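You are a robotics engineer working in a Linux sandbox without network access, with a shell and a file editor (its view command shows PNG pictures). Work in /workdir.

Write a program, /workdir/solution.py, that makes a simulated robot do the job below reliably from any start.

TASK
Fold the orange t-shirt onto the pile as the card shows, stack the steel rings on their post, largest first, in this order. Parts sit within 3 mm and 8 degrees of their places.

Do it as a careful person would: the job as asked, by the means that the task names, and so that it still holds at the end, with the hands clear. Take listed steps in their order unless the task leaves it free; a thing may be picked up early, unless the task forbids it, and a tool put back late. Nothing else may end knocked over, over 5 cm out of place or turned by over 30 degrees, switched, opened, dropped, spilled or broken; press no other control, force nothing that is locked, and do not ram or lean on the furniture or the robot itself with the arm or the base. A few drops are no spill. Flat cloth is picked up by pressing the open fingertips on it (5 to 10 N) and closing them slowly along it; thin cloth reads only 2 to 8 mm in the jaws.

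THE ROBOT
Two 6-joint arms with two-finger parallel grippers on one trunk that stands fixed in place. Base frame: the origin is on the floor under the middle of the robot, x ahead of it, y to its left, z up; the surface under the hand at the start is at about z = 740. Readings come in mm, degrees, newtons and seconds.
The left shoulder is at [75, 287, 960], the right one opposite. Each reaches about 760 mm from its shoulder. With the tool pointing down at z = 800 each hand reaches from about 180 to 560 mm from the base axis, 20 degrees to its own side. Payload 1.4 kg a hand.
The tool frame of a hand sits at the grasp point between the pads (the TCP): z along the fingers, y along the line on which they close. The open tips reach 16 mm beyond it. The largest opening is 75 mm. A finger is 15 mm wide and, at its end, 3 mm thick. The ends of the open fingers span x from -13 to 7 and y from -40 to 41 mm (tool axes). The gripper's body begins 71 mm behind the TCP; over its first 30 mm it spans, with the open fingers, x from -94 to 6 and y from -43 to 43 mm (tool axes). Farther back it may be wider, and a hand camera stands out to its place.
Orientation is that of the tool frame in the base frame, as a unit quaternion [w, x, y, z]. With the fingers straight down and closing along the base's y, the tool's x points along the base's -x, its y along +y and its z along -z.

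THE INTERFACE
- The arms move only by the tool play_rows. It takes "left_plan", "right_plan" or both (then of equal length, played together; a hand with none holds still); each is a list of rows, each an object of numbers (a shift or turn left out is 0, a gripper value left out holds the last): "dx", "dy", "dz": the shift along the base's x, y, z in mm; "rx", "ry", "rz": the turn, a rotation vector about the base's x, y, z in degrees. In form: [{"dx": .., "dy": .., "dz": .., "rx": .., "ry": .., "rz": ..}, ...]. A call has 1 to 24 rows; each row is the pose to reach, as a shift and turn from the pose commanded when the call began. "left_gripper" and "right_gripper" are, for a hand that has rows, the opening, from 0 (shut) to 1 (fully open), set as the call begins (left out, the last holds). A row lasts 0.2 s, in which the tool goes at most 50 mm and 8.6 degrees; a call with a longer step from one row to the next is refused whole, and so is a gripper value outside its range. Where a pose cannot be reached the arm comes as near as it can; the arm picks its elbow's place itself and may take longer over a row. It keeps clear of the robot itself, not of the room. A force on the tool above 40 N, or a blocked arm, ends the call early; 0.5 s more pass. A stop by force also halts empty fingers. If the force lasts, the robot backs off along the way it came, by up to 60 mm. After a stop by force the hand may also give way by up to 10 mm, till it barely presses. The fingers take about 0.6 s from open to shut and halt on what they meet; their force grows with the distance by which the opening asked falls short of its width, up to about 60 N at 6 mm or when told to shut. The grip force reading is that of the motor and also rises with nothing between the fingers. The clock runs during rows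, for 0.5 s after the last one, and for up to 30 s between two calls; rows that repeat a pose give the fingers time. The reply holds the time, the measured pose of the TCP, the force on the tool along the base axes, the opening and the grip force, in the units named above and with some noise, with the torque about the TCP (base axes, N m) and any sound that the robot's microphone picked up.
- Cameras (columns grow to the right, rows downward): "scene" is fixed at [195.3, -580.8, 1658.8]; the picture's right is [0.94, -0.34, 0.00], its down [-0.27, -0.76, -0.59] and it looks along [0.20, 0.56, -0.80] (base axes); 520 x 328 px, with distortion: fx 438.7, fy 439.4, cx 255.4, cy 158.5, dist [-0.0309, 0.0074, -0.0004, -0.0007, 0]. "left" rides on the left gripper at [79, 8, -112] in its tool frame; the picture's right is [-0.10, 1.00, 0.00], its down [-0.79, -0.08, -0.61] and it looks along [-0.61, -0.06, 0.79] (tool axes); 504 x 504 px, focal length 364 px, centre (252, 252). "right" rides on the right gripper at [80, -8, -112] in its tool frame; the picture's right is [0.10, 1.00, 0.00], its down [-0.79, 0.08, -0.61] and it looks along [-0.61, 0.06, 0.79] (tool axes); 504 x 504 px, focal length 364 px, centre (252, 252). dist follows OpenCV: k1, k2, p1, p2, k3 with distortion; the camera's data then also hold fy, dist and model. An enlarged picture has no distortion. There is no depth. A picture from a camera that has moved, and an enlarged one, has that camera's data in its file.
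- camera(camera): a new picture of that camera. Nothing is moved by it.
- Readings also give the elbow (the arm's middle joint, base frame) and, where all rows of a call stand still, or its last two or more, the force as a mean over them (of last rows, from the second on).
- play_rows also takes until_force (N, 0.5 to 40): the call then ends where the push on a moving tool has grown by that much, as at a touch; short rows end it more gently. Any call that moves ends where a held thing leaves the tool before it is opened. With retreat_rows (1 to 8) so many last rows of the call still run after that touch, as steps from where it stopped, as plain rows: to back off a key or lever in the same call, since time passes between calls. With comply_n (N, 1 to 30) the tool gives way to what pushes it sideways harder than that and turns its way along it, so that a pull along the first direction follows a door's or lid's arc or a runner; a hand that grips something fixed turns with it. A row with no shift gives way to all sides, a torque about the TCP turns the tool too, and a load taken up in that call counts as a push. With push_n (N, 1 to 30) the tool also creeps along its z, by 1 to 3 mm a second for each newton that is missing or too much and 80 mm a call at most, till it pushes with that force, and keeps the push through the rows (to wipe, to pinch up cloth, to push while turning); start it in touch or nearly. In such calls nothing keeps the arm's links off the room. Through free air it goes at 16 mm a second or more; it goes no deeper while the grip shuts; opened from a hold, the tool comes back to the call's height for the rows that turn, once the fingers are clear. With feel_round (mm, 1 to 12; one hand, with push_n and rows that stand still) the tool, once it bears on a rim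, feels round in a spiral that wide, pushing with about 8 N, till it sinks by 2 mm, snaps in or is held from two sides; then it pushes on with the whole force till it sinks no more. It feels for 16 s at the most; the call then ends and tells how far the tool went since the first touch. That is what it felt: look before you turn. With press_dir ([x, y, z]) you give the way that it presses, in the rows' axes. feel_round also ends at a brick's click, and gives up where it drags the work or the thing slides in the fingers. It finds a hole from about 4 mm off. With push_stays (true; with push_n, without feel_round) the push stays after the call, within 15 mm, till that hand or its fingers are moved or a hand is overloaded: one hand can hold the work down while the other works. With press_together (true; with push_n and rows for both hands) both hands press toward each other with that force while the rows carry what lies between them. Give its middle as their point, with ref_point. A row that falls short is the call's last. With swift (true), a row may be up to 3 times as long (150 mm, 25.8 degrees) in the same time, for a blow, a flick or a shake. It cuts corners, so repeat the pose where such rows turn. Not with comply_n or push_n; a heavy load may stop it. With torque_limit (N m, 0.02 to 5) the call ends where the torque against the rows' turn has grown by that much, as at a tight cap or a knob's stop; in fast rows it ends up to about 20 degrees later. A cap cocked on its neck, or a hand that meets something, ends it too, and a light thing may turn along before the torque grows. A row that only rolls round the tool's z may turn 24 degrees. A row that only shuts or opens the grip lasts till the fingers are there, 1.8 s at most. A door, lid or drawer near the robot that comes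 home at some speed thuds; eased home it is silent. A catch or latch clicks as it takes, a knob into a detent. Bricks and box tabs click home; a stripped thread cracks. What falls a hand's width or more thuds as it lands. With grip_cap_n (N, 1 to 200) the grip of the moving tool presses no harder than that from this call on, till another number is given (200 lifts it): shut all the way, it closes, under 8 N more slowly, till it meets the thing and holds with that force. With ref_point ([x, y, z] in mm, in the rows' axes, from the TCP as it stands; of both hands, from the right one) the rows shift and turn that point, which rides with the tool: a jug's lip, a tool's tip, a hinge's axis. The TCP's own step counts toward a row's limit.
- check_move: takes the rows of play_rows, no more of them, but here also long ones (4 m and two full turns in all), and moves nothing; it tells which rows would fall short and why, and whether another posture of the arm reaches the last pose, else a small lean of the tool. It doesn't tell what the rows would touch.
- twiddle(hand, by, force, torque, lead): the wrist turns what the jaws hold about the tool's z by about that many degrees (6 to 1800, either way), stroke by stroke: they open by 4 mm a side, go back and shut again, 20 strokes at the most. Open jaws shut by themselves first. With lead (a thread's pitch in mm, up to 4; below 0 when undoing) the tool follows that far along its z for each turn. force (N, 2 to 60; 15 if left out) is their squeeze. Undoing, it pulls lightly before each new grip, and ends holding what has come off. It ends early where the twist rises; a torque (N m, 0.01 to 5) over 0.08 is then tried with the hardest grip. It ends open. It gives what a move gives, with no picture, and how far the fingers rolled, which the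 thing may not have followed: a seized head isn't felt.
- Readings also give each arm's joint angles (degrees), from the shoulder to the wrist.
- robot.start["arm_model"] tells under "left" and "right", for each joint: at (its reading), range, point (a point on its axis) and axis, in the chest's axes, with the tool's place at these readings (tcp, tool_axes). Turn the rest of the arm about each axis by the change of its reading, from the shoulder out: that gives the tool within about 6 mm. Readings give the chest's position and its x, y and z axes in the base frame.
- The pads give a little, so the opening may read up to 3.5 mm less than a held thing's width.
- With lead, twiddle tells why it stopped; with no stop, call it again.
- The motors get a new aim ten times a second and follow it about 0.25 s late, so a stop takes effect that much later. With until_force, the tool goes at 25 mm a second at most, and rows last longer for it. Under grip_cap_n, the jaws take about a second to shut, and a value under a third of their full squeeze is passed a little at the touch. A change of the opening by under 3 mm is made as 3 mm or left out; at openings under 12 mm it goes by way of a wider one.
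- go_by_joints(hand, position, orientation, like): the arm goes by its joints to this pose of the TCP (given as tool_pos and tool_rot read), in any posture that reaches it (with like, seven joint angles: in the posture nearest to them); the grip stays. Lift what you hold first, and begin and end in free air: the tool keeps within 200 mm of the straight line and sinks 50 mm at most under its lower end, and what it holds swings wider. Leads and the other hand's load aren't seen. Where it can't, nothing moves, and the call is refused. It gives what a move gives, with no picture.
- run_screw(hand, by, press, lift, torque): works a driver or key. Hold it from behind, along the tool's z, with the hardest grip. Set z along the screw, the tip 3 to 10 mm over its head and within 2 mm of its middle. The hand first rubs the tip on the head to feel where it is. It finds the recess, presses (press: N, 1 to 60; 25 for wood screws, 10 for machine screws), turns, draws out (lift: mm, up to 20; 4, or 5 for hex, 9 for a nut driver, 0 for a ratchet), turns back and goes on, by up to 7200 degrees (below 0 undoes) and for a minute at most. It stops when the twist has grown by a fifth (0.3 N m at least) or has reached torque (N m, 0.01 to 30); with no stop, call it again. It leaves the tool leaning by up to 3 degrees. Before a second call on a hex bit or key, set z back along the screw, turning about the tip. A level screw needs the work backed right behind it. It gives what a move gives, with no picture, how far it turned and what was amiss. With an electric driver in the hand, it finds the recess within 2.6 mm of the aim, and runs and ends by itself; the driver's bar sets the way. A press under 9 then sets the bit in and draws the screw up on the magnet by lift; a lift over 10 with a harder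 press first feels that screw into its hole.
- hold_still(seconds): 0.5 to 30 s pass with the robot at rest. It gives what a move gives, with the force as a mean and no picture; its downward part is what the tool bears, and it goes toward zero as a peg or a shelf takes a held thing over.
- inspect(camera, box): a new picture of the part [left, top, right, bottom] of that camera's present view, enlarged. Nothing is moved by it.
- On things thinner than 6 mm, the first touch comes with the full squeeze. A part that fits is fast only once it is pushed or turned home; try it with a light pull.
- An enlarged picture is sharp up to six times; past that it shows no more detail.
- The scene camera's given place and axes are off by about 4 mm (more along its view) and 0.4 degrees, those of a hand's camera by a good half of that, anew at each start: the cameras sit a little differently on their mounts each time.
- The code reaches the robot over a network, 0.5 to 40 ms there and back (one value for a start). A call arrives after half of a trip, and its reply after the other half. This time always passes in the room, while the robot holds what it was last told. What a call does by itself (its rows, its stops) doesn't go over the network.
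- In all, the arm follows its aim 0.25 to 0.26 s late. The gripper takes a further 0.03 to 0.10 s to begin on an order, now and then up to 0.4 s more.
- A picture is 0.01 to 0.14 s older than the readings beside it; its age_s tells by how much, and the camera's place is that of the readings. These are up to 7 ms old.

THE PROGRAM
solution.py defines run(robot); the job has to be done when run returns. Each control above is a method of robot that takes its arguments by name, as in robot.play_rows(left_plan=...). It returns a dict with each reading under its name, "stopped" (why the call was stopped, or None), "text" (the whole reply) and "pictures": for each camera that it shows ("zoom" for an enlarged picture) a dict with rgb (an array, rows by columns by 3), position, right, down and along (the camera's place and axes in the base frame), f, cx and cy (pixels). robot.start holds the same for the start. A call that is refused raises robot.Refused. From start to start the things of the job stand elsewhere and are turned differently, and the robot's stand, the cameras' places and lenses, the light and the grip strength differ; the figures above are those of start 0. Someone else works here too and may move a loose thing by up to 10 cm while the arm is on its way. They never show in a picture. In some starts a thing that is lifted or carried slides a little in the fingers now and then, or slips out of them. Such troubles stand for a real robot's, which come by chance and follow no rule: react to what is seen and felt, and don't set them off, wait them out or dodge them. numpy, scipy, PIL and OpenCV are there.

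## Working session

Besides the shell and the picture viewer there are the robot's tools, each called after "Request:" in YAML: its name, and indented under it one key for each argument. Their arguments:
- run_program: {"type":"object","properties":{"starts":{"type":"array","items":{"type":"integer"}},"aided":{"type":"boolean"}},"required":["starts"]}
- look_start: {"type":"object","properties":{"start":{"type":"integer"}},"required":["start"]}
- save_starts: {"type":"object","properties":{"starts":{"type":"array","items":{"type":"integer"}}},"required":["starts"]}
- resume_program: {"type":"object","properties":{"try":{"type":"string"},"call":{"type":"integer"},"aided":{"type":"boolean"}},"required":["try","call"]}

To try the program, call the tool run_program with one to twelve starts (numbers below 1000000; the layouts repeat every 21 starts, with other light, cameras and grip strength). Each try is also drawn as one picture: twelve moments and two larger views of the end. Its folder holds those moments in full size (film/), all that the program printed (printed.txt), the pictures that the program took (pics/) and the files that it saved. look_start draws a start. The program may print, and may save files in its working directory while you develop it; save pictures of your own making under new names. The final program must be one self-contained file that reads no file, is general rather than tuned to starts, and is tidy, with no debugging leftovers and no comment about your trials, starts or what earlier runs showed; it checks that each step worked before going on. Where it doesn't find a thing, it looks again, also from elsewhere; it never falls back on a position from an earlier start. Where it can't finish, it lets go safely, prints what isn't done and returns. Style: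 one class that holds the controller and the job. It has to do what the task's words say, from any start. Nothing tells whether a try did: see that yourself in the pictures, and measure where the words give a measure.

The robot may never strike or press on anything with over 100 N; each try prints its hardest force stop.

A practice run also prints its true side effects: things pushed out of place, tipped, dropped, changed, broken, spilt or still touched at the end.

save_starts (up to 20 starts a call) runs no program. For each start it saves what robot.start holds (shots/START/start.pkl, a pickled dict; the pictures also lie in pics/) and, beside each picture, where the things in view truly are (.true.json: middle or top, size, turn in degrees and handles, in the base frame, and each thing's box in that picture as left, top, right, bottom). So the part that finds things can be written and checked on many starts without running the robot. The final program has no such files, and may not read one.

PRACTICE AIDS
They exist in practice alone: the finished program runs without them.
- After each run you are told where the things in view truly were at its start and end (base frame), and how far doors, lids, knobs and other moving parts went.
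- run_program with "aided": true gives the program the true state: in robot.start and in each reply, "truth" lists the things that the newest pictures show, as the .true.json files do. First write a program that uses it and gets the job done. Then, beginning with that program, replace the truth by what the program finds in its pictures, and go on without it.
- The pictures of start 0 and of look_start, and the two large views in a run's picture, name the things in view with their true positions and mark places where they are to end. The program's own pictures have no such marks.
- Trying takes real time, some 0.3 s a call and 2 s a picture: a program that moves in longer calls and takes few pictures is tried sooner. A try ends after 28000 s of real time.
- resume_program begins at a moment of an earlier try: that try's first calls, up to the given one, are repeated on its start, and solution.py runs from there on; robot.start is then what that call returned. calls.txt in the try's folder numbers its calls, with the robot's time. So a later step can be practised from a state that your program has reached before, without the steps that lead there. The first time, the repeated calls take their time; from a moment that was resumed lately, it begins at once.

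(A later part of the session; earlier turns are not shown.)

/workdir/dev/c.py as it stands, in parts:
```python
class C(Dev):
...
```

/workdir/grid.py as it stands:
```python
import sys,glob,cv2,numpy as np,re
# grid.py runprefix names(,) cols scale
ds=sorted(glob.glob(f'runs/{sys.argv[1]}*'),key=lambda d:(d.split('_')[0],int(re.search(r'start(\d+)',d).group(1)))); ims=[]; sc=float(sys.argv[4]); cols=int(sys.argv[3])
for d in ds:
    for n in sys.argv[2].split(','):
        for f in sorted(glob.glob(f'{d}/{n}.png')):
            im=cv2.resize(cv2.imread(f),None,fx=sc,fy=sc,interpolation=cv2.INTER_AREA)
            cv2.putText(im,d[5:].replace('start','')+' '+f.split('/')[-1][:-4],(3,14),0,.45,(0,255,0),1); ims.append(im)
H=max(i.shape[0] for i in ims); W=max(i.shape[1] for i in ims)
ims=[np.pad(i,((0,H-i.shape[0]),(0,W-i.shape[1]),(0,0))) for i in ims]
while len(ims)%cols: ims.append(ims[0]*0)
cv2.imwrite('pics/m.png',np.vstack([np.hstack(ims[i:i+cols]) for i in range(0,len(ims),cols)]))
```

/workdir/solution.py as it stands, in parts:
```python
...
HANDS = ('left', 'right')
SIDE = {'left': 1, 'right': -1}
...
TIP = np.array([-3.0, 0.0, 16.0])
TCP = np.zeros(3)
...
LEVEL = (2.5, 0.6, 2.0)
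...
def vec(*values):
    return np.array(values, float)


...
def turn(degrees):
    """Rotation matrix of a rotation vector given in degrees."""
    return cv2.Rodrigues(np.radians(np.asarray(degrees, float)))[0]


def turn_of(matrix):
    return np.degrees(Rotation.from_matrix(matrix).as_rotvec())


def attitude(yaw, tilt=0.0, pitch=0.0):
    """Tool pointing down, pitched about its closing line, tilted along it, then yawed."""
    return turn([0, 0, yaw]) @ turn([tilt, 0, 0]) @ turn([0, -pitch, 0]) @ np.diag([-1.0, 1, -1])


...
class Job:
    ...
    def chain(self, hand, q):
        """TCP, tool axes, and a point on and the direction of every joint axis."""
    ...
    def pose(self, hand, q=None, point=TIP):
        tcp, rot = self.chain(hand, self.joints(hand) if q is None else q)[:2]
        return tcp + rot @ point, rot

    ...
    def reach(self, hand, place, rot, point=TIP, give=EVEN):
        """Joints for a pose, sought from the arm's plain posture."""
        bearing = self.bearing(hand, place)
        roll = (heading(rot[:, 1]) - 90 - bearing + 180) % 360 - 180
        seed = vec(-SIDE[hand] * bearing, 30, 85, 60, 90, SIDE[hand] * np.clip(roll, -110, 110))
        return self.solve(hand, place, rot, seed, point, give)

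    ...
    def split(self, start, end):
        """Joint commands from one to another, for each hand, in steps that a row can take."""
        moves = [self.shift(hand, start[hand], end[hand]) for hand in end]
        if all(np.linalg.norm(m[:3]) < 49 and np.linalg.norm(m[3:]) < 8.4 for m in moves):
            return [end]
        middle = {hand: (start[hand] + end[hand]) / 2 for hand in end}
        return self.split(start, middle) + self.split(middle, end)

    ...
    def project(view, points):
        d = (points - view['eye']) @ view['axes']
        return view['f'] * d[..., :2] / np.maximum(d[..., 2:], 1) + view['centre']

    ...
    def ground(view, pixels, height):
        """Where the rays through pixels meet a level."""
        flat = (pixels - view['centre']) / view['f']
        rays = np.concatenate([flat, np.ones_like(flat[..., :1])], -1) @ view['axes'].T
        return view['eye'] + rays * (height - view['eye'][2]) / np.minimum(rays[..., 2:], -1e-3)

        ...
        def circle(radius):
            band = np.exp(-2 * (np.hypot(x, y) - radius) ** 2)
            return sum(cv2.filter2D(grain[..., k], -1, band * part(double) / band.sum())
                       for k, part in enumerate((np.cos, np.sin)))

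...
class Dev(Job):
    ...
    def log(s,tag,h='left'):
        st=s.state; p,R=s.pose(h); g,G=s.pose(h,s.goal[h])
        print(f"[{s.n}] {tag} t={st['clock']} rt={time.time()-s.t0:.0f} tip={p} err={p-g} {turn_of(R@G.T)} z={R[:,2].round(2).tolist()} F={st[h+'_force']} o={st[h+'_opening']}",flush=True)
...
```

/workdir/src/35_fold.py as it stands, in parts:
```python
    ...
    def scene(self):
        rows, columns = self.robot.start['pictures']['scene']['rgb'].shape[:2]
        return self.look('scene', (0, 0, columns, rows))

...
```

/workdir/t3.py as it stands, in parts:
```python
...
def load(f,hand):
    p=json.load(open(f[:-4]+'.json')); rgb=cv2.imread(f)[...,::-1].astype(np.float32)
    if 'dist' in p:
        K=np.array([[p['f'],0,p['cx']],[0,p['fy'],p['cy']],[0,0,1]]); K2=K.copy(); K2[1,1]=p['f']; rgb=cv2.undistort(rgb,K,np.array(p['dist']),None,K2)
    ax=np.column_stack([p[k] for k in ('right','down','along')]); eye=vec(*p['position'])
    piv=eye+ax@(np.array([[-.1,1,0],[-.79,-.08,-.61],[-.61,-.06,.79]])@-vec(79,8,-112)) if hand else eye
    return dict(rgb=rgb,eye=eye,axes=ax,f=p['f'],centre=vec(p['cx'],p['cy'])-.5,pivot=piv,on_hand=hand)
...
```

View /workdir/pics/m.png

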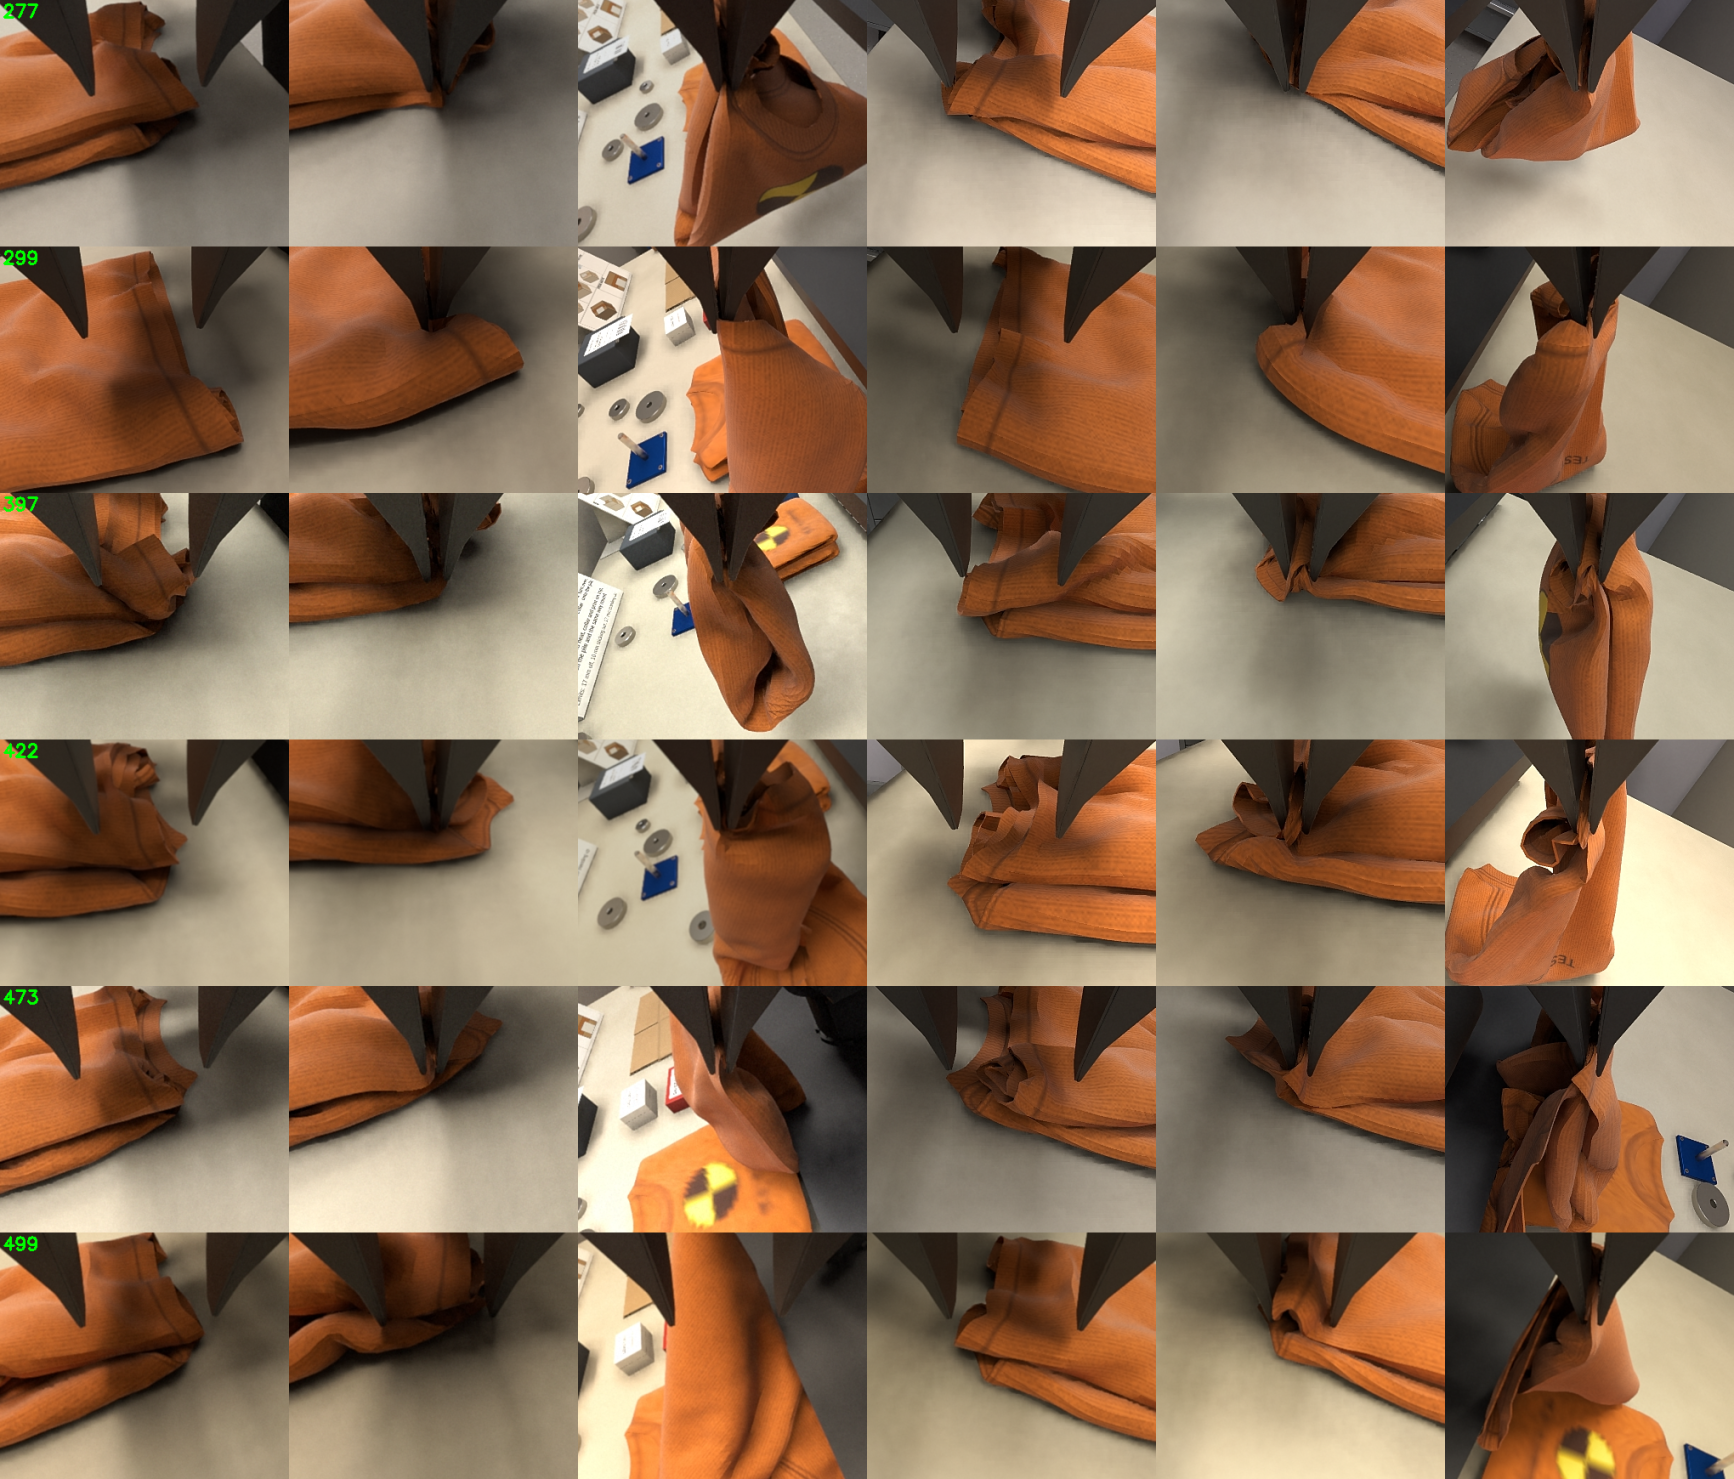

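```bash
cd /workdir && for r in 005 006 007 008 010 011 012 013 014; do n=$(ls -d runs/${r}_* 2>/dev/null | wc -l); d=$(ls -d runs/${r}_* 2>/dev/null| head -1); echo $r n=$n $(cat $d/log.txt $d/printed.txt 2>/dev/null | grep -oE "t=[0-9.]+ rt=[0-9]+" | tail -1); done; python3 grid.py 019 o1 6 0.62; cat fake.py | head -60; cat fk.py
```

```text
005 n=4
006 n=3 t=236.3 rt=373
007 n=8 t=40.9 rt=574
008 n=12 t=58.6 rt=758
010 n=12 t=41.0 rt=315
011 n=12 t=195.4 rt=1419
012 n=8 t=164.0 rt=303
013 n=12 t=306.1 rt=677
014 n=4
# kinematic stand-in, to catch coding errors before a real try
import pickle,json,glob,sys,os,importlib.util,numpy as np
n=int(sys.argv[1]); spec=importlib.util.spec_from_file_location('sol','/workdir/solution.py'); S=importlib.util.module_from_spec(spec); spec.loader.exec_module(S)
st=pickle.load(open(f'/workdir/shots/{n%21}/start.pkl','rb'))
th={}
for f in glob.glob(f'/workdir/shots/{n%21}/**/*.true.json',recursive=True):
    for t in json.load(open(f))['things']: th[(t['name'],t['centre'][2])]=t
st['truth']=list(th.values())
class R:
    start=st
    class Refused(Exception): pass
    def __init__(s): s.j=S.Job(s); s.st=dict(st); s.p={h:s.j.chain(h,s.j.joints(h))[:2] for h in S.HANDS}; s.q={h:s.j.joints(h) for h in S.HANDS}
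    def play_rows(s,**a):
        for h in S.HANDS:
            if h+'_plan' in a:
                p0,R0=s.p[h]; assert 1<=len(a[h+'_plan'])<=24
                for r in a[h+'_plan']:
                    p=p0+[r['dx'],r['dy'],r['dz']]; Rr=S.turn([r['rx'],r['ry'],r['rz']])@R0
                    assert np.linalg.norm(p-s.p[h][0])<50 and np.linalg.norm(S.turn_of(Rr@s.p[h][1].T))<8.6
                    s.p[h]=(p,Rr); s.q[h]=s.j.solve(h,p,Rr,s.q[h],np.zeros(3),(5,5,5))
                s.st[h+'_joint angles']=np.insert(s.q[h],2,0).tolist(); s.st[h+'_tool_pos']=p.tolist(); s.st['clock']=round(s.st['clock']+.5+.2*len(a[h+'_plan']),1)
        return dict(s.st,stopped=None)
    def camera(s,camera): return dict(s.st,stopped=None)
d=f'/tmp/f_start{n}'; os.makedirs(d,exist_ok=True); os.chdir(d)
if hasattr(S,'FAKE'): S.FAKE()
if len(sys.argv)>2: exec(open(sys.argv[2]).read())
S.run(R())
import cv2
def pic(s,c):
    if c=='scene':
        p=dict(st['pictures']['scene']); return p
    j=s.j; tcp,rot=s.p[c]; sg=S.SIDE[c]
    ax=rot@np.array([[-.1*sg,1,0],[-.79,-.08*sg,-.61],[-.61,-.06*sg,.79]]).T; eye=tcp+rot@[79,8*sg,-112]
    im=np.full((504,504,3),190,np.uint8); v=dict(eye=eye,axes=ax,f=364,centre=np.array([251.5,251.5]))
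    t=[t for t in st['truth'] if t['name']=='orange t-shirt'][0]; C=np.array(t['own_corners']); o=(C[0]+C[1])/2; yaw=S.heading(t['neck']-o)
    s.nb=getattr(s,'nb',0)+(c=='left' and tcp[2]>1000)
    out=S.SHIRT if s.nb<3 else S.BOX*[440,185]+[220,0] if s.nb<5 else S.BOX*[225,185]+[170,-70]
    uv=np.dstack(np.meshgrid(np.arange(504.),np.arange(504.))); G=j.ground(v,uv,743); P=j.local([o[0],o[1],yaw],G)
    m=cv2.fillPoly(np.zeros((1000,1000),np.uint8),[np.int32(out+300)],1); m=cv2.remap(m,np.float32(P[...,0]+300),np.float32(P[...,1]+300),0)
    im[m>0]=(230,120,50)
    return dict(rgb=im,position=eye,right=ax[:,0],down=ax[:,1],along=ax[:,2],f=364,cx=252,cy=252)
R.camera=lambda s,camera: dict(s.st,stopped=None,pictures={camera:pic(s,camera)})
R.inspect=lambda s,camera,box: dict(s.st,stopped=None,pictures={'zoom':pic(s,camera)})
pr=R.play_rows
def play(s,**a):
    r=pr(s,**a)
    for h in S.HANDS:
        if h+'_gripper' in a: s.st[h+'_opening']=r[h+'_opening']=max(3,75*a[h+'_gripper'])
    return dict(r,text='')
R.play_rows=play
```

View /workdir/pics/m.png

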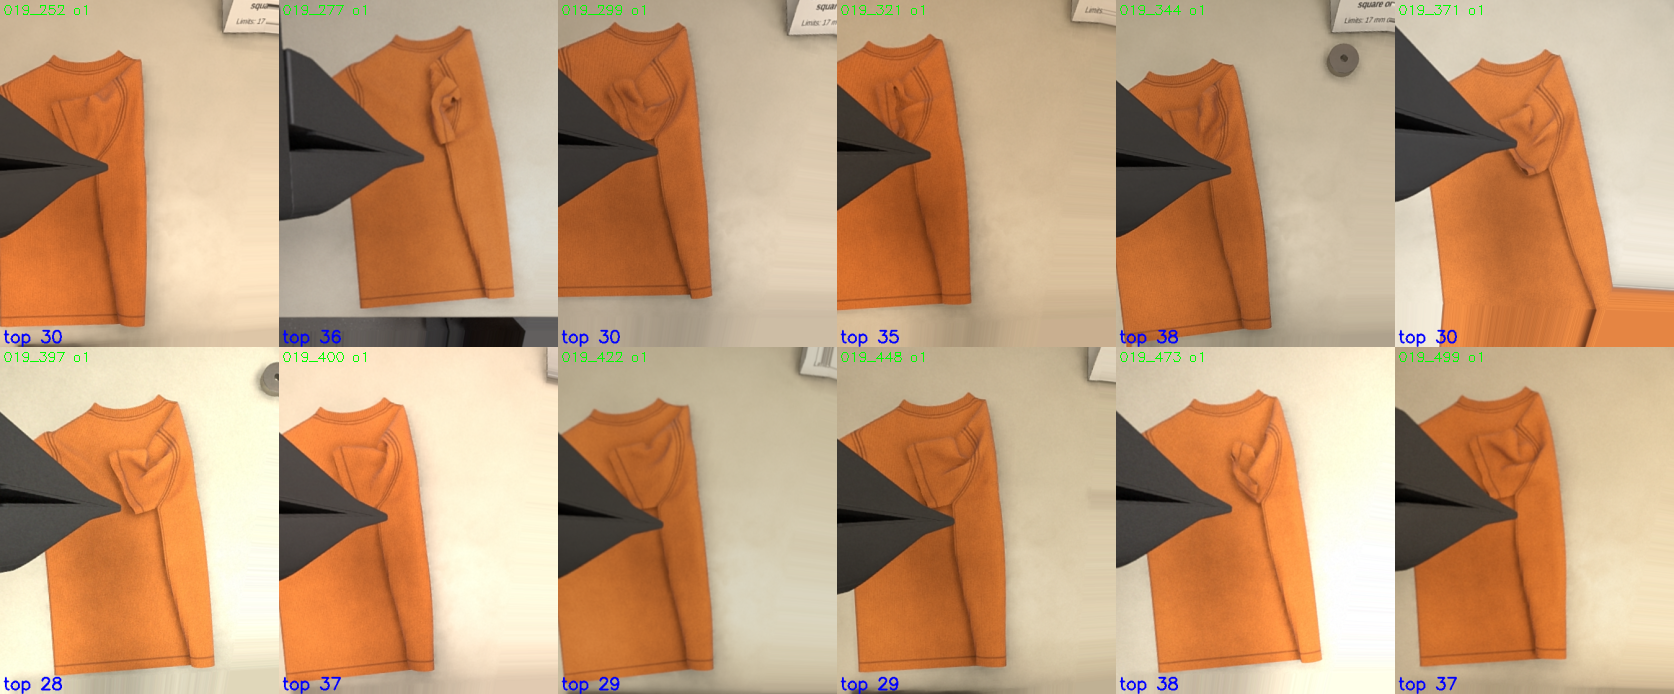

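```bash
cd /workdir && cat > v1.py <<'E'
import cv2,numpy as np,glob,pickle,importlib.util
spec=importlib.util.spec_from_file_location('sol','/workdir/solution.py'); S=importlib.util.module_from_spec(spec); spec.loader.exec_module(S)
J=S.Job.__new__(S.Job)
rows=[]
for s in (252,299,344,397,448,499):
    d=f'runs/019_start{s}'; ims=[]
    for h in S.HANDS:
        v=pickle.load(open(sorted(glob.glob(d+f'/v*_h{h}.pkl'))[1],'rb')); im=v['rgb'].copy()
        t=[t for t in v['truth'] if t['name']=='orange t-shirt'][0]
        p=J.project(v,np.array(t['neck'],float)); cv2.circle(im,tuple(np.int32(p)),4,(0,0,255),1)
        ims.append(im[:330][::-1,::-1,::-1])
    h2=cv2.imread(d+'/h2.png'); ims=[ims[0],h2[330:],ims[1],h2[:330]]
    r=np.hstack([i[20:310,32:472] for i in ims]).copy(); cv2.putText(r,str(s),(3,20),0,.7,(0,255,0),2); rows.append(r)
cv2.imwrite('pics/m.png',cv2.resize(np.vstack(rows),None,fx=.8,fy=.8,interpolation=cv2.INTER_AREA))
E
python3 v1.py; for s in 252 299 344 397 448 499; do grep -A12 "CHECK hem" runs/019_start$s/log.txt | grep -E "edge|shut|laid" | cut -c1-200 | tr '\n' ' '; echo; done
```

```text
  edge 8.0   edge 12.0   [56] shut t=105.9 rt=620 | [271.5 362.2 745.7] e[-4.1 11.6  6.5] z[-0.1 -0.2] Fz9.7 o2.0 | [240.5 234.  753.7] e[-3.3  7.4 12.6] z[0.1 0.4] Fz4.0 o2.7   edge -9.5   edge -6.8   [63] laid t=114.3 rt=753 | [477.5 315.5 763. ] e[0.5 0.3 1. ] z[ 0.1 -0.4] Fz1.4 o2.0 | [451.2 187.2 765.8] e[ 2.5 -1.2  3.8] z[0.2 0.6] Fz1.4 o2.3   laid [[221, -65, 28], [212, 71, 33], [160, -12, 25], [174, 47, 10], [244, 8, 2]] top 45.0 
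  edge 3.0   edge 2.0   [51] shut t=101.9 rt=619 | [279.3 326.5 741.6] e[ 0.3 -1.6  1.6] z[ 0.1 -0.4] Fz4.3 o2.2 | [261.8 214.4 748.7] e[ 0.1 13.1 15.2] z[0.2 0.4] Fz3.4 o4.0   edge -34.5   edge -12.2   [58] laid t=109.9 rt=743 | [461.8 300.  762.9] e[1.5 0.7 0.9] z[-0.1 -0.4] Fz0.7 o2.2 | [448.  188.7 765.3] e[ 3.6 -0.3  3.3] z[0.2 0.6] Fz1.7 o3.8   laid [[210, -64, 32], [238, 106, 2], [153, -27, 19], [138, 40, 9], [227, 6, 2]] top 46.0 
  edge -7.9   edge -3.5   [55] shut t=104.0 rt=620 | [267.6 331.2 748.1] e[-1.7 -2.5  6.2] z[ 0.1 -0.3] Fz12.0 o2.9 | [251.1 216.8 754.7] e[-3.  10.3 13.7] z[0.2 0.4] Fz3.3 o1.8   edge -4.0   edge -6.4   [62] laid t=111.9 rt=774 | [469.3 315.1 766.8] e[4.3 1.6 4.8] z[-0.2 -0.3] Fz1.0 o2.9 | [454.3 201.6 764.7] e[-1.1  1.1  2.7] z[0.2 0.6] Fz1.7 o1.8   laid [[227, -41, 20], [233, 74, 25], [178, 0, 26], [192, 51, 5], [255, 18, 2]] top 47.0 
  edge 2.0   edge 10.1   [50] shut t=94.7 rt=569 | [252.  245.2 745.8] e[-1.2  0.1  6.3] z[-0.  -0.4] Fz14.3 o7.0 | [238.1 127.6 752.3] e[-3.  10.2 11. ] z[0.  0.4] Fz4.1 o1.8   edge 6.0   edge -7.0   [57] laid t=102.6 rt=702 | [504.5 236.  765.1] e[-2.  -0.3  3.1] z[-0.1 -0.4] Fz2.6 o3.4 | [502.2 120.1 765.6] e[-0.6 -0.2  3.6] z[0.1 0.6] Fz1.8 o1.8   laid [[265, -43, 26], [280, 63, 30], [225, -46, 15], [232, 36, 5], [302, 2, 2]] top 48.0 
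  edge -9.2   edge None   [54] shut t=105.1 rt=615 | [264.5 297.9 745.7] e[-7.3 -0.3  6.2] z[-0.1 -0.4] Fz13.9 o2.7 | [243.7 171.5 750.1] e[-6.2 -0.3 11.4] z[0.  0.4] Fz5.0 o1.9   edge 21.8   edge -14.8   [61] laid t=113.5 rt=789 | [513.4 273.5 762.8] e[-3.1  1.6  0.8] z[-0.  -0.4] Fz1.3 o2.4 | [502.5 147.6 765.9] e[-1.6  1.   3.9] z[0.2 0.6] Fz1.6 o1.9   laid [[287, -48, 28], [277, 70, 19], [250, -25, 18], [261, 41, 5], [322, 7, 2]] top 51.0 
  edge 0.0   edge 1.8   [51] shut t=98.6 rt=600 | [273.1 295.  748.7] e[ 3.6 -3.9  6.4] z[ 0.1 -0.4] Fz10.2 o3.6 | [249.9 181.1 747. ] e[-5.   9.3 12.6] z[0.2 0.4] Fz5.0 o2.9   edge 11.9   edge 13.4   [58] laid t=106.5 rt=760 | [532.3 268.3 764.3] e[0.6 0.5 2.3] z[-0.  -0.4] Fz0.6 o3.4 | [520.5 157.1 767.4] e[0.3 2.4 5.4] z[0.2 0.7] Fz1.5 o2.9   laid [[295, -36, 24], [298, 54, 22], [261, -16, 23], [265, 40, 5], [322, 4, 2]] top 45.0 
```

View /workdir/pics/m.png

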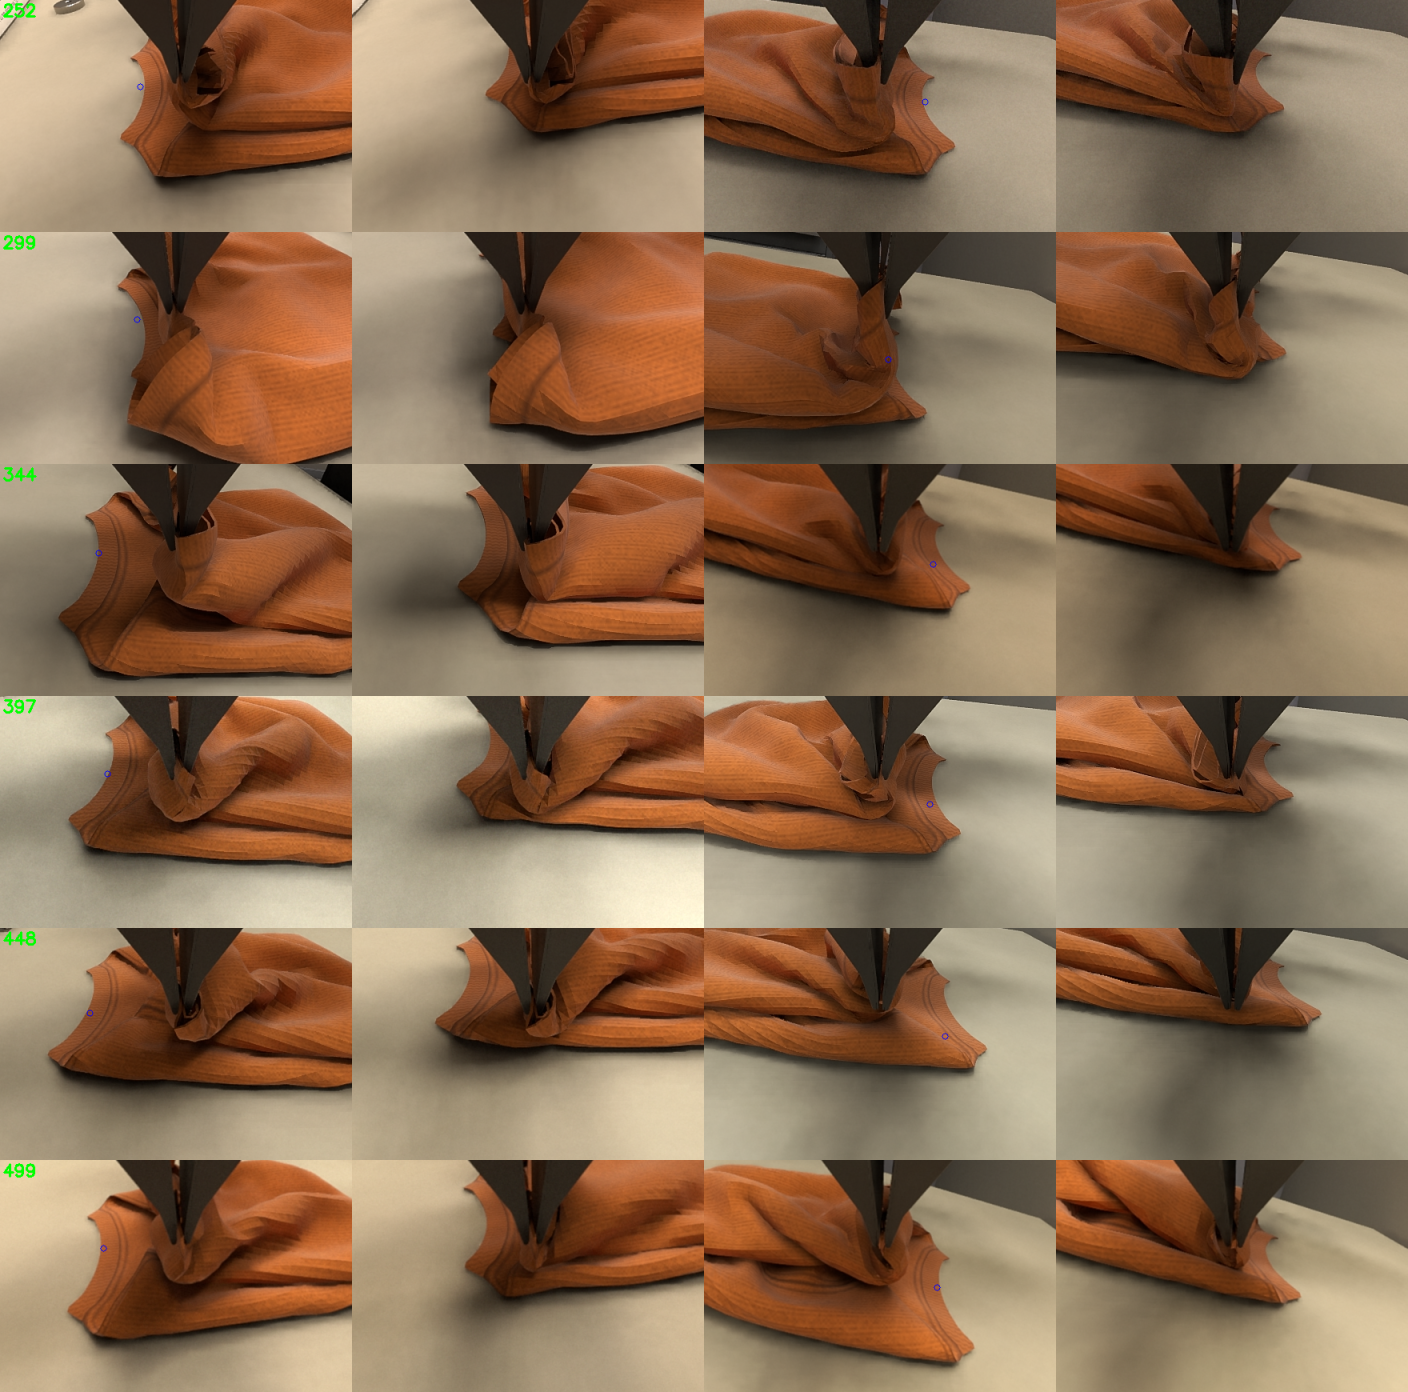

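```bash
cd /workdir && cat > lib.py <<'E'
import cv2,numpy as np,glob,pickle,importlib.util,re,json,ast
np.set_printoptions(precision=1,suppress=True,linewidth=170)
spec=importlib.util.spec_from_file_location('sol','/workdir/solution.py'); S=importlib.util.module_from_spec(spec); spec.loader.exec_module(S)
globals().update({k:v for k,v in vars(S).items() if not k.startswith('__')})
class R0: start=pickle.load(open('/workdir/shots/0/start.pkl','rb'))
J=S.Job(R0)
def camview(h,q):
    tcp,rot=J.chain(h,q)[:2]; sg=SIDE[h]
    ax=rot@np.array([[-.1*sg,1,0],[-.79,-.08*sg,-.61],[-.61,-.06*sg,.79]]).T
    return dict(eye=tcp+rot@[79,8*sg,-112],axes=ax,f=364,centre=np.array([251.5,251.5]),on_hand=True,rgb=np.zeros((504,504,3)),pivot=tcp)
E
cat > t5.py <<'E'
from lib import *
D=[]
for f in glob.glob('runs/019_*/log.txt'):
    for l in open(f):
        if (' shut ' in l or ' down ' in l) and l.count('|')==2:
            for h,part in zip(HANDS,l.split('|')[1:]):
                n=[float(x) for x in re.findall(r'-?\d+\.?\d*',part)]
                p,e,z,F=vec(*n[:3]),vec(*n[3:6]),n[6:8],n[8]
                if e[2]<3: continue
                rot=turn([0,-np.degrees(np.arcsin(z[0])),0])@attitude(-90*SIDE[h],0,22)
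                q=J.reach(h,p-e,rot,give=LEVEL); D.append((h,' shut ' in l,p,e,F,q))
def comp(h,q,c):
    tcp,rot,pts,ax=J.chain(h,q); jac=np.cross(ax,tcp+rot@TIP-pts).T
    return jac@(c*jac[2])
for ratio in (1,3,6,10,20):
  for el in (.5,1,2):
    c=np.array([1,1,el,ratio,ratio,ratio])*5e-6
    out=[]
    for hh in HANDS:
      for sh in (False,True):
        r=[(comp(h,q,c),e) for h,s,p,e,F,q in D if h==hh and s==sh]
        P=np.array([a/a[2]*e[2] for a,e in r]); E=np.array([e for a,e in r])
        out.append(f'{hh[0]}{int(sh)} res{(E-P).mean(0)[:2]} zz{np.mean([a[2] for a,e in r]):.2f}')
    print(ratio,el,*out)
for hh in HANDS:
    for sh in (0,1):
        X=np.array([[*e,F] for h,s,p,e,F,q in D if h==hh and s==sh]); print(hh,sh,len(X),X.mean(0),X.std(0),np.polyfit(X[:,2],X[:,3],1))
J.bend=52
for y in (140,190,240,300):
  for x,z,ty,pt in ((375,1045,-10,-27),(400,1050,-6,-27),(400,1080,-6,-25)):
    q=J.reach('left',vec(x,y,z),turn([0,ty,0])@attitude(90,0,pt),TCP); v=camview('left',q); at,rot=J.pose('left',q,TCP)
    G=J.ground(v,np.array([[2,2],[502,2],[252,175],[2,390],[502,390]],float),745)
    print(y,x,z,'q',q,'miss',np.linalg.norm(at-[x,y,z]).round(),turn_of(rot@(turn([0,ty,0])@attitude(90,0,pt)).T),G[:,:2].astype(int).tolist())
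E
python3 t5.py
```

```text
1 0.5 l0 res[-12.8  -0.5] zz0.22 l1 res[-14.2  -1.6] zz0.26 r0 res[-1.8 -5.2] zz1.44 r1 res[-8.2 -0.4] zz1.47
1 1 l0 res[-14.3  -1. ] zz0.27 l1 res[-16.  -2.] zz0.31 r0 res[-2.2 -6.6] zz1.64 r1 res[-8.7 -1.7] zz1.67
1 2 l0 res[-16.2  -1.6] zz0.37 l1 res[-18.2  -2.6] zz0.42 r0 res[-2.9 -8.5] zz2.04 r1 res[-9.3 -3.5] zz2.08
3 0.5 l0 res[-13.   1.] zz0.24 l1 res[-14.5  -0.1] zz0.28 r0 res[-2.6 -6.4] zz1.49 r1 res[-9.  -1.6] zz1.52
3 1 l0 res[-14.3   0.3] zz0.29 l1 res[-16.   -0.8] zz0.33 r0 res[-3.  -7.6] zz1.69 r1 res[-9.4 -2.7] zz1.72
3 2 l0 res[-16.1  -0.6] zz0.39 l1 res[-18.1  -1.6] zz0.44 r0 res[-3.4 -9.3] zz2.09 r1 res[-9.9 -4.2] zz2.13
6 0.5 l0 res[-13.2   2.8] zz0.27 l1 res[-14.7   1.7] zz0.31 r0 res[-3.7 -8.1] zz1.57 r1 res[-10.1  -3.2] zz1.60
6 1 l0 res[-14.3   1.9] zz0.32 l1 res[-16.    0.9] zz0.37 r0 res[-3.9 -9. ] zz1.76 r1 res[-10.3  -4.1] zz1.80
6 2 l0 res[-15.9   0.7] zz0.42 l1 res[-17.9  -0.2] zz0.47 r0 res[ -4.2 -10.4] zz2.16 r1 res[-10.7  -5.3] zz2.21
10 0.5 l0 res[-13.3   4.7] zz0.31 l1 res[-14.8   3.7] zz0.36 r0 res[ -5.1 -10.1] zz1.67 r1 res[-11.4  -5.2] zz1.70
10 1 l0 res[-14.3   3.6] zz0.36 l1 res[-16.    2.7] zz0.41 r0 res[ -5.1 -10.8] zz1.87 r1 res[-11.5  -5.8] zz1.90
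10 2 l0 res[-15.8   2.2] zz0.46 l1 res[-17.6   1.3] zz0.52 r0 res[ -5.2 -11.7] zz2.26 r1 res[-11.6  -6.7] zz2.31
20 0.5 l0 res[-13.3   8. ] zz0.41 l1 res[-14.9   7.1] zz0.47 r0 res[ -7.6 -14.2] zz1.92 r1 res[-13.9  -9.2] zz1.96
20 1 l0 res[-14.1   6.8] zz0.46 l1 res[-15.8   6. ] zz0.52 r0 res[ -7.4 -14.4] zz2.12 r1 res[-13.8  -9.3] zz2.16
20 2 l0 res[-15.3   5. ] zz0.56 l1 res[-17.2   4.2] zz0.63 r0 res[ -7.2 -14.7] zz2.52 r1 res[-13.5  -9.5] zz2.57
left 0 20 [-2.9  0.7  6.  18. ] [ 5.1  3.4  3.8 10.2] [-1.4 26.3]
left 1 17 [-3.5 -0.7  7.1  9.5] [8.9 4.2 4.3 4.8] [-0.7 14.7]
right 0 22 [ 1.8  4.3 16.8  8.1] [5.8 6.  7.6 4.1] [-0.2 10.8]
right 1 20 [-4.4  8.7 16.6  3.7] [6.6 4.2 8.8 2. ] [-0.1  5.4]
140 375 1045 q [ 8.8  1.4 98.1 66.3 64.8 99.6] miss 0.0 [-0. -0.  0.] [[742, -131], [178, -28], [438, 111], [885, 414], [165, 380]]
140 400 1050 q [ 7.9 10.1 86.7 73.3 64.1 98.7] miss 0.0 [-0. -0.  0.] [[729, -120], [173, -34], [442, 111], [855, 395], [159, 392]]
140 400 1080 q [ 8.7 11.7 77.  81.4 66.2 99.4] miss 0.0 [-0. -0.  0.] [[747, -119], [163, -32], [446, 122], [898, 434], [139, 428]]
190 375 1045 q [-0.9  2.  97.2 71.3 62.8 89. ] miss 0.0 [-0. -0.  0.] [[742, -81], [178, 21], [438, 161], [885, 464], [165, 430]]
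190 400 1050 q [-0.8 10.7 85.8 77.9 62.9 89.1] miss 0.0 [-0. -0.  0.] [[729, -70], [173, 15], [442, 161], [855, 445], [159, 442]]
190 400 1080 q [-0.1 11.6 77.  85.  64.9 90.1] miss 0.0 [-0.1 -0.4  0.2] [[751, -70], [166, 16], [448, 172], [902, 486], [141, 475]]
240 375 1045 q [-10.6   4.5  94.3  76.7  61.7  78.1] miss 0.0 [-0. -0.  0.] [[742, -31], [178, 71], [438, 211], [885, 514], [165, 480]]
240 400 1050 q [-9.5 13.1 82.9 83.  62.4 79.3] miss 0.0 [-0. -0.  0.] [[729, -20], [173, 65], [442, 211], [855, 495], [159, 492]]
240 400 1080 q [-9.1 10.4 78.8 85.  63.6 81.8] miss 0.0 [-0.3 -3.4  1.6] [[793, -22], [192, 63], [467, 222], [943, 567], [159, 508]]
300 375 1045 q [-21.4   9.9  88.2  83.3  61.4  65.8] miss 0.0 [ 0. -0.  0.] [[742, 28], [178, 131], [438, 271], [885, 574], [165, 540]]
300 400 1050 q [-19.7  14.9  80.7  85.   62.   69.6] miss 0.0 [ 0.4 -2.9  1.6] [[765, 41], [198, 125], [458, 274], [893, 587], [173, 542]]
300 400 1080 q [-19.5  10.7  78.5  85.   62.7  72.5] miss 0.0 [ 0.6 -7.5  3.7] [[852, 45], [228, 126], [493, 290], [1014, 692], [178, 558]]
```

```bash
cd /workdir && python3 - <<'E'
import json,glob,numpy as np
for n in range(20):
    th={}
    for f in glob.glob(f'shots/{n}/**/*.true.json',recursive=True):
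        for t in json.load(open(f))['things']: th[(t['name'],t.get('centre',t.get('top'))[2])]=t
    sh=[t for t in th.values() if t['name']=='orange t-shirt'][0]; C=np.array(sh['own_corners']); o=(C[0]+C[1])/2
    p=max([t for t in th.values() if t['name'].startswith('folded')],key=lambda t:t['centre'][2])
    post=[t for t in th.values() if 'post' in t['name'] or 'stand' in t['name']]
    rings=[t['centre'][:2] for t in th.values() if 'ring' in t['name'] and 'post' not in t['name']]
    sc=json.load(open(glob.glob(f'shots/{n}/pics/*scene.json')[0]))
    print(n,'hem',o[:2].astype(int),'pile',p['centre'],p['yaw']+90,'post',[t['centre'][:2] for t in post][:1],'ringmaxy',max(rings,key=lambda r:r[1]) if rings else None,'ringminx',min(rings) if rings else None,'cam',np.int32(sc['position']))
E
cat src/40_rings.py | head -150
```

```text
0 hem [183 293] pile [288.0, -175.0, 771.0] 3.0 post [] ringmaxy [569.0, -41.0] ringminx [487.0, -257.0] cam [ 195 -580 1658]
1 hem [180 276] pile [292.0, -92.0, 771.0] -1.0 post [] ringmaxy [479.0, 4.0] ringminx [479.0, 4.0] cam [ 184 -581 1632]

    # ---------------------------------------------------------- seeing rings

    @staticmethod
    def ring_edges(centre, size, eye, rot=np.eye(3), count=48):
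        """The rim and the hole on a ring's top face, and its lower rim where it faces the eye."""
        toward = (eye - centre) @ rot
        bearing = np.arctan2(toward[..., 1:2], toward[..., :1])
        whole = np.linspace(0, 2 * np.pi, count, endpoint=False)
        angle = bearing + np.r_[whole, whole[::2], np.linspace(-1, 1, count // 4)]
        radius = np.repeat([size / 2, HOLE / 2, size / 2], [count, count // 2, count // 4])
        level = np.repeat([THICK / 2, -THICK / 2], [count + count // 2, count // 4]) + 0 * angle
        points = np.stack([radius * np.cos(angle), radius * np.sin(angle), level], -1)
        tangents = np.stack([-np.sin(angle), np.cos(angle), 0 * angle], -1)
        return centre[..., None, :] + points @ rot.T, tangents @ rot.T

    def fit_ring(self, view, size, guesses, spread):
        """The best of the guessed centres, refined: centre, tilt, and how well it fits."""
        scores = self.evidence(view, self.grain(view), *self.ring_edges(guesses, size, view['eye']))

        def outline(x):
            return self.traced(view, *self.ring_edges(x[:3], size, view['eye'], turn([*x[3:], 0]), 96))

        x, share = self.snap(self.tones(view), outline, np.r_[guesses[scores.argmax()], 0, 0],
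                             spread, (6, 3, 2, 2), 0.03)
        return x[:3], x[3:], share

    @staticmethod
    def blueness(view):
        rgb = cv2.GaussianBlur(view['rgb'], (0, 0), 0.7)
        return (rgb[..., 2] - rgb[..., 0]) / (rgb[..., 2] + rgb[..., 0] + 30)

    def rough_plate(self, view):
        """Centre and turn of the largest blue patch on the table that is about the plate's size."""
        count, labels, stats, _ = cv2.connectedComponentsWithStats(
            cv2.morphologyEx((self.blueness(view) > 0.25).astype(np.uint8), cv2.MORPH_CLOSE, np.ones((5, 5))))
        for i in 1 + np.argsort(-stats[1:, 4]):
            points = self.ground(view, np.argwhere(labels == i)[:, ::-1], PLATE_TOP)[:, :2]
            centre, sides, angle = cv2.minAreaRect(points.astype(np.float32))
            if np.abs(vec(*sides) - PLATE).max() < 12:
                return vec(*centre, PLATE_TOP), angle
        return None

    def fit_plate(self, view, centre, axes, doubt):
        """The post's foot, the plate's axes and how well they fit, all as this camera reads them."""
        run = np.linspace(-0.47, 0.47, 30)[:, None]
        ways = [turn([0, 0, 90 * k])[:, 0] for k in range(4)]
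        points = PLATE * np.vstack([run * way + np.cross(way, UP) / 2 for way in ways])
        tangents = np.repeat(ways, len(run), 0)

        def outline(x):
            rot = turn(x[3:]) @ axes
            return self.traced(view, x[:3] + points @ rot.T, tangents @ rot.T)

        x, share = self.snap(self.blueness(view), outline, np.r_[centre, 0, 0, 0],
                             vec(15, 15, 10, doubt, doubt, 2 * doubt), (36, 16, 6, 3, 2), 0.05, falling=True)
        return x[:3], turn(x[3:]) @ axes, share

    def rings_in(self, view, plate):
        """What looks like a loose ring in a view from above, each with the clutter around it."""
        rgb, places, seen = self.from_above(view, view['rgb'], TABLE + THICK, (300, 790), (-540, 200))
        grain = self.grain(dict(rgb=rgb)) * seen[..., None]
        x, y = np.meshgrid(*[np.arange(-36, 37)] * 2)
        double, radii = 2 * np.arctan2(y, x), np.arange(13, 33)

        def circle(radius):
            band = np.exp(-2 * (np.hypot(x, y) - radius) ** 2)
            return sum(cv2.filter2D(grain[..., k], -1, band * part(double) / band.sum())
                       for k, part in enumerate((np.cos, np.sin)))

        scores = np.dstack([circle(radius) for radius in radii]) + 0.4 * circle(HOLE / 2)[..., None]
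        best, rings = scores.max(2) * (apart(places, plate) > 38), []
        while best.max() > 0.6:
            peak = np.unravel_index(best.argmax(), best.shape)
            size = min(RINGS, key=lambda size: abs(np.log(size / 2 / radii[scores[peak].argmax()])))
            rings.append(dict(centre=places[peak] - UP * THICK / 2, size=size, score=best.max()))
            best[apart(places, places[peak]) < size / 2 + 12] = 0
        clutter = self.clutter(rgb, places, seen, plate, rings)
        for ring in rings:
            others = apart(clutter, ring['centre']) > ring['size'] / 2 + 2
            ring['clutter'] = clutter[others] - flat(ring['centre'])
        return rings

    @staticmethod
    def clutter(rgb, places, seen, plate, rings):
        """Points on all that isn't bare table, each at the height that it may reach."""
        tone = np.log(cv2.GaussianBlur(rgb, (0, 0), 2) + 10)
        tone -= np.median(tone[seen & (places[..., 0] > 430) & (places[..., 0] < 680)], axis=0)
        odd = ((np.ptp(tone, axis=2) > 0.13) | (tone.mean(2) < -1.0)) & seen
        tops = TALL * cv2.morphologyEx(odd.astype(np.uint8), cv2.MORPH_OPEN, np.ones((9, 9)))
        known = [(ring['centre'], ring['size'] / 2, TABLE + THICK) for ring in rings]
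        known += [(plate, 40, PLATE_TOP), (plate, RINGS[0] / 2, PLATE_TOP + 36), (plate, 7, PLATE_TOP + POST)]
        for centre, radius, _ in known:
            tops[apart(places, centre) < radius + 18] = 0
        for centre, radius, top in known:
            tops[apart(places, centre) < radius] = top
        points = np.dstack([places[..., :2], tops])[::5, ::5].reshape(-1, 3)
        return points[points[:, 2] > 0]

    def survey(self, viewpoints):
        """Looks over the post and the rings with the right hand's camera."""
        self.park('left')
        views = []
        for x, y in viewpoints:
            self.travel({'right': (vec(x, y, 975), attitude(0))}, 0, hold=1)
            view = self.look('right')
            plate = self.rough_plate(view)
            views.append((view, plate))
            self.plate = self.plate or plate
        self.loose = [] if self.plate is None else [
            ring for view, plate in views for ring in self.rings_in(view, (plate or self.plate)[0])]

    # --------------------------------------------------------- stacking rings

    def room(self, place, rot, width, clutter):
        """The least gap between the hand, with its fingertips at a place, and what stands around."""
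        shell = [(x, side * (width / 2 + 3 + 0.3 * back), 16 - back) for back in np.linspace(0, 87, 8)
                 for x in (7, -3 - 0.45 * back, -13 - 0.93 * back) for side in (1, -1)]
        shell += [(x, y, -71) for x in (-94, -44, 6) for y in (-25, 0, 25)]
        shell += [(x, y, z) for x in (30, 62, 98) for y in (-26, 0, 26) for z in (-95, -130)]
        points = place + (shell - TIP) @ rot.T
        centre, axes = self.frame(self.pile)
        pile = [centre + axes @ (u, v, TALL + 10 - TABLE) for u in np.linspace(-125, 125, 26)
                for v in np.linspace(-105, 105, 22)]
        things = np.vstack([clutter, pile])
        things = things[apart(things, place) < 200]
        gaps = np.maximum(apart(points[:, None], things), points[:, None, 2] - things[:, 2])
        return gaps.min(initial=100)

    def grasp_for(self, hand, centre, size, clutter, leans=LEANS, bend=48):
        """Room, lean and attitude of the most upright grasp that the hand has room for."""
        place, bearing, best = flat(centre) + (TABLE + 3) * UP, self.bearing(hand, centre), None
        for lean in leans:
            for swing in (0, 20, -20, 40, -40, 60, -60, 80, -80, 100, -100):
                rot = attitude(bearing + swing, 0, lean)
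                if self.can_reach(hand, place, rot, bend):
                    grasp = self.room(place, rot, min(size + 22, OPEN), clutter), lean, rot
                    if grasp[0] > 12:
                        return grasp
                    best = grasp if best is None or grasp[0] > best[0] + 2 else best
        return best

    def best_grasp(self, ring):
        """Hand, lean and attitude for taking a ring; the right hand, upright, if it can."""
        clutter, options = ring['clutter'] + flat(ring['centre']), []
        for hand in ('right', 'left'):
            grasp = (self.grasp_for(hand, ring['centre'], ring['size'], clutter)
                     or self.grasp_for(hand, ring['centre'], ring['size'], clutter, LEANS[-2:], 36))
            if grasp:
                options.append((grasp[1] + 10 * (hand == 'left') + 5 * max(12 - grasp[0], 0), hand, *grasp[1:]))Traceback (most recent call last):
  File "<stdin>", line 7, in <module>
ValueError: max() iterable argument is empty
```

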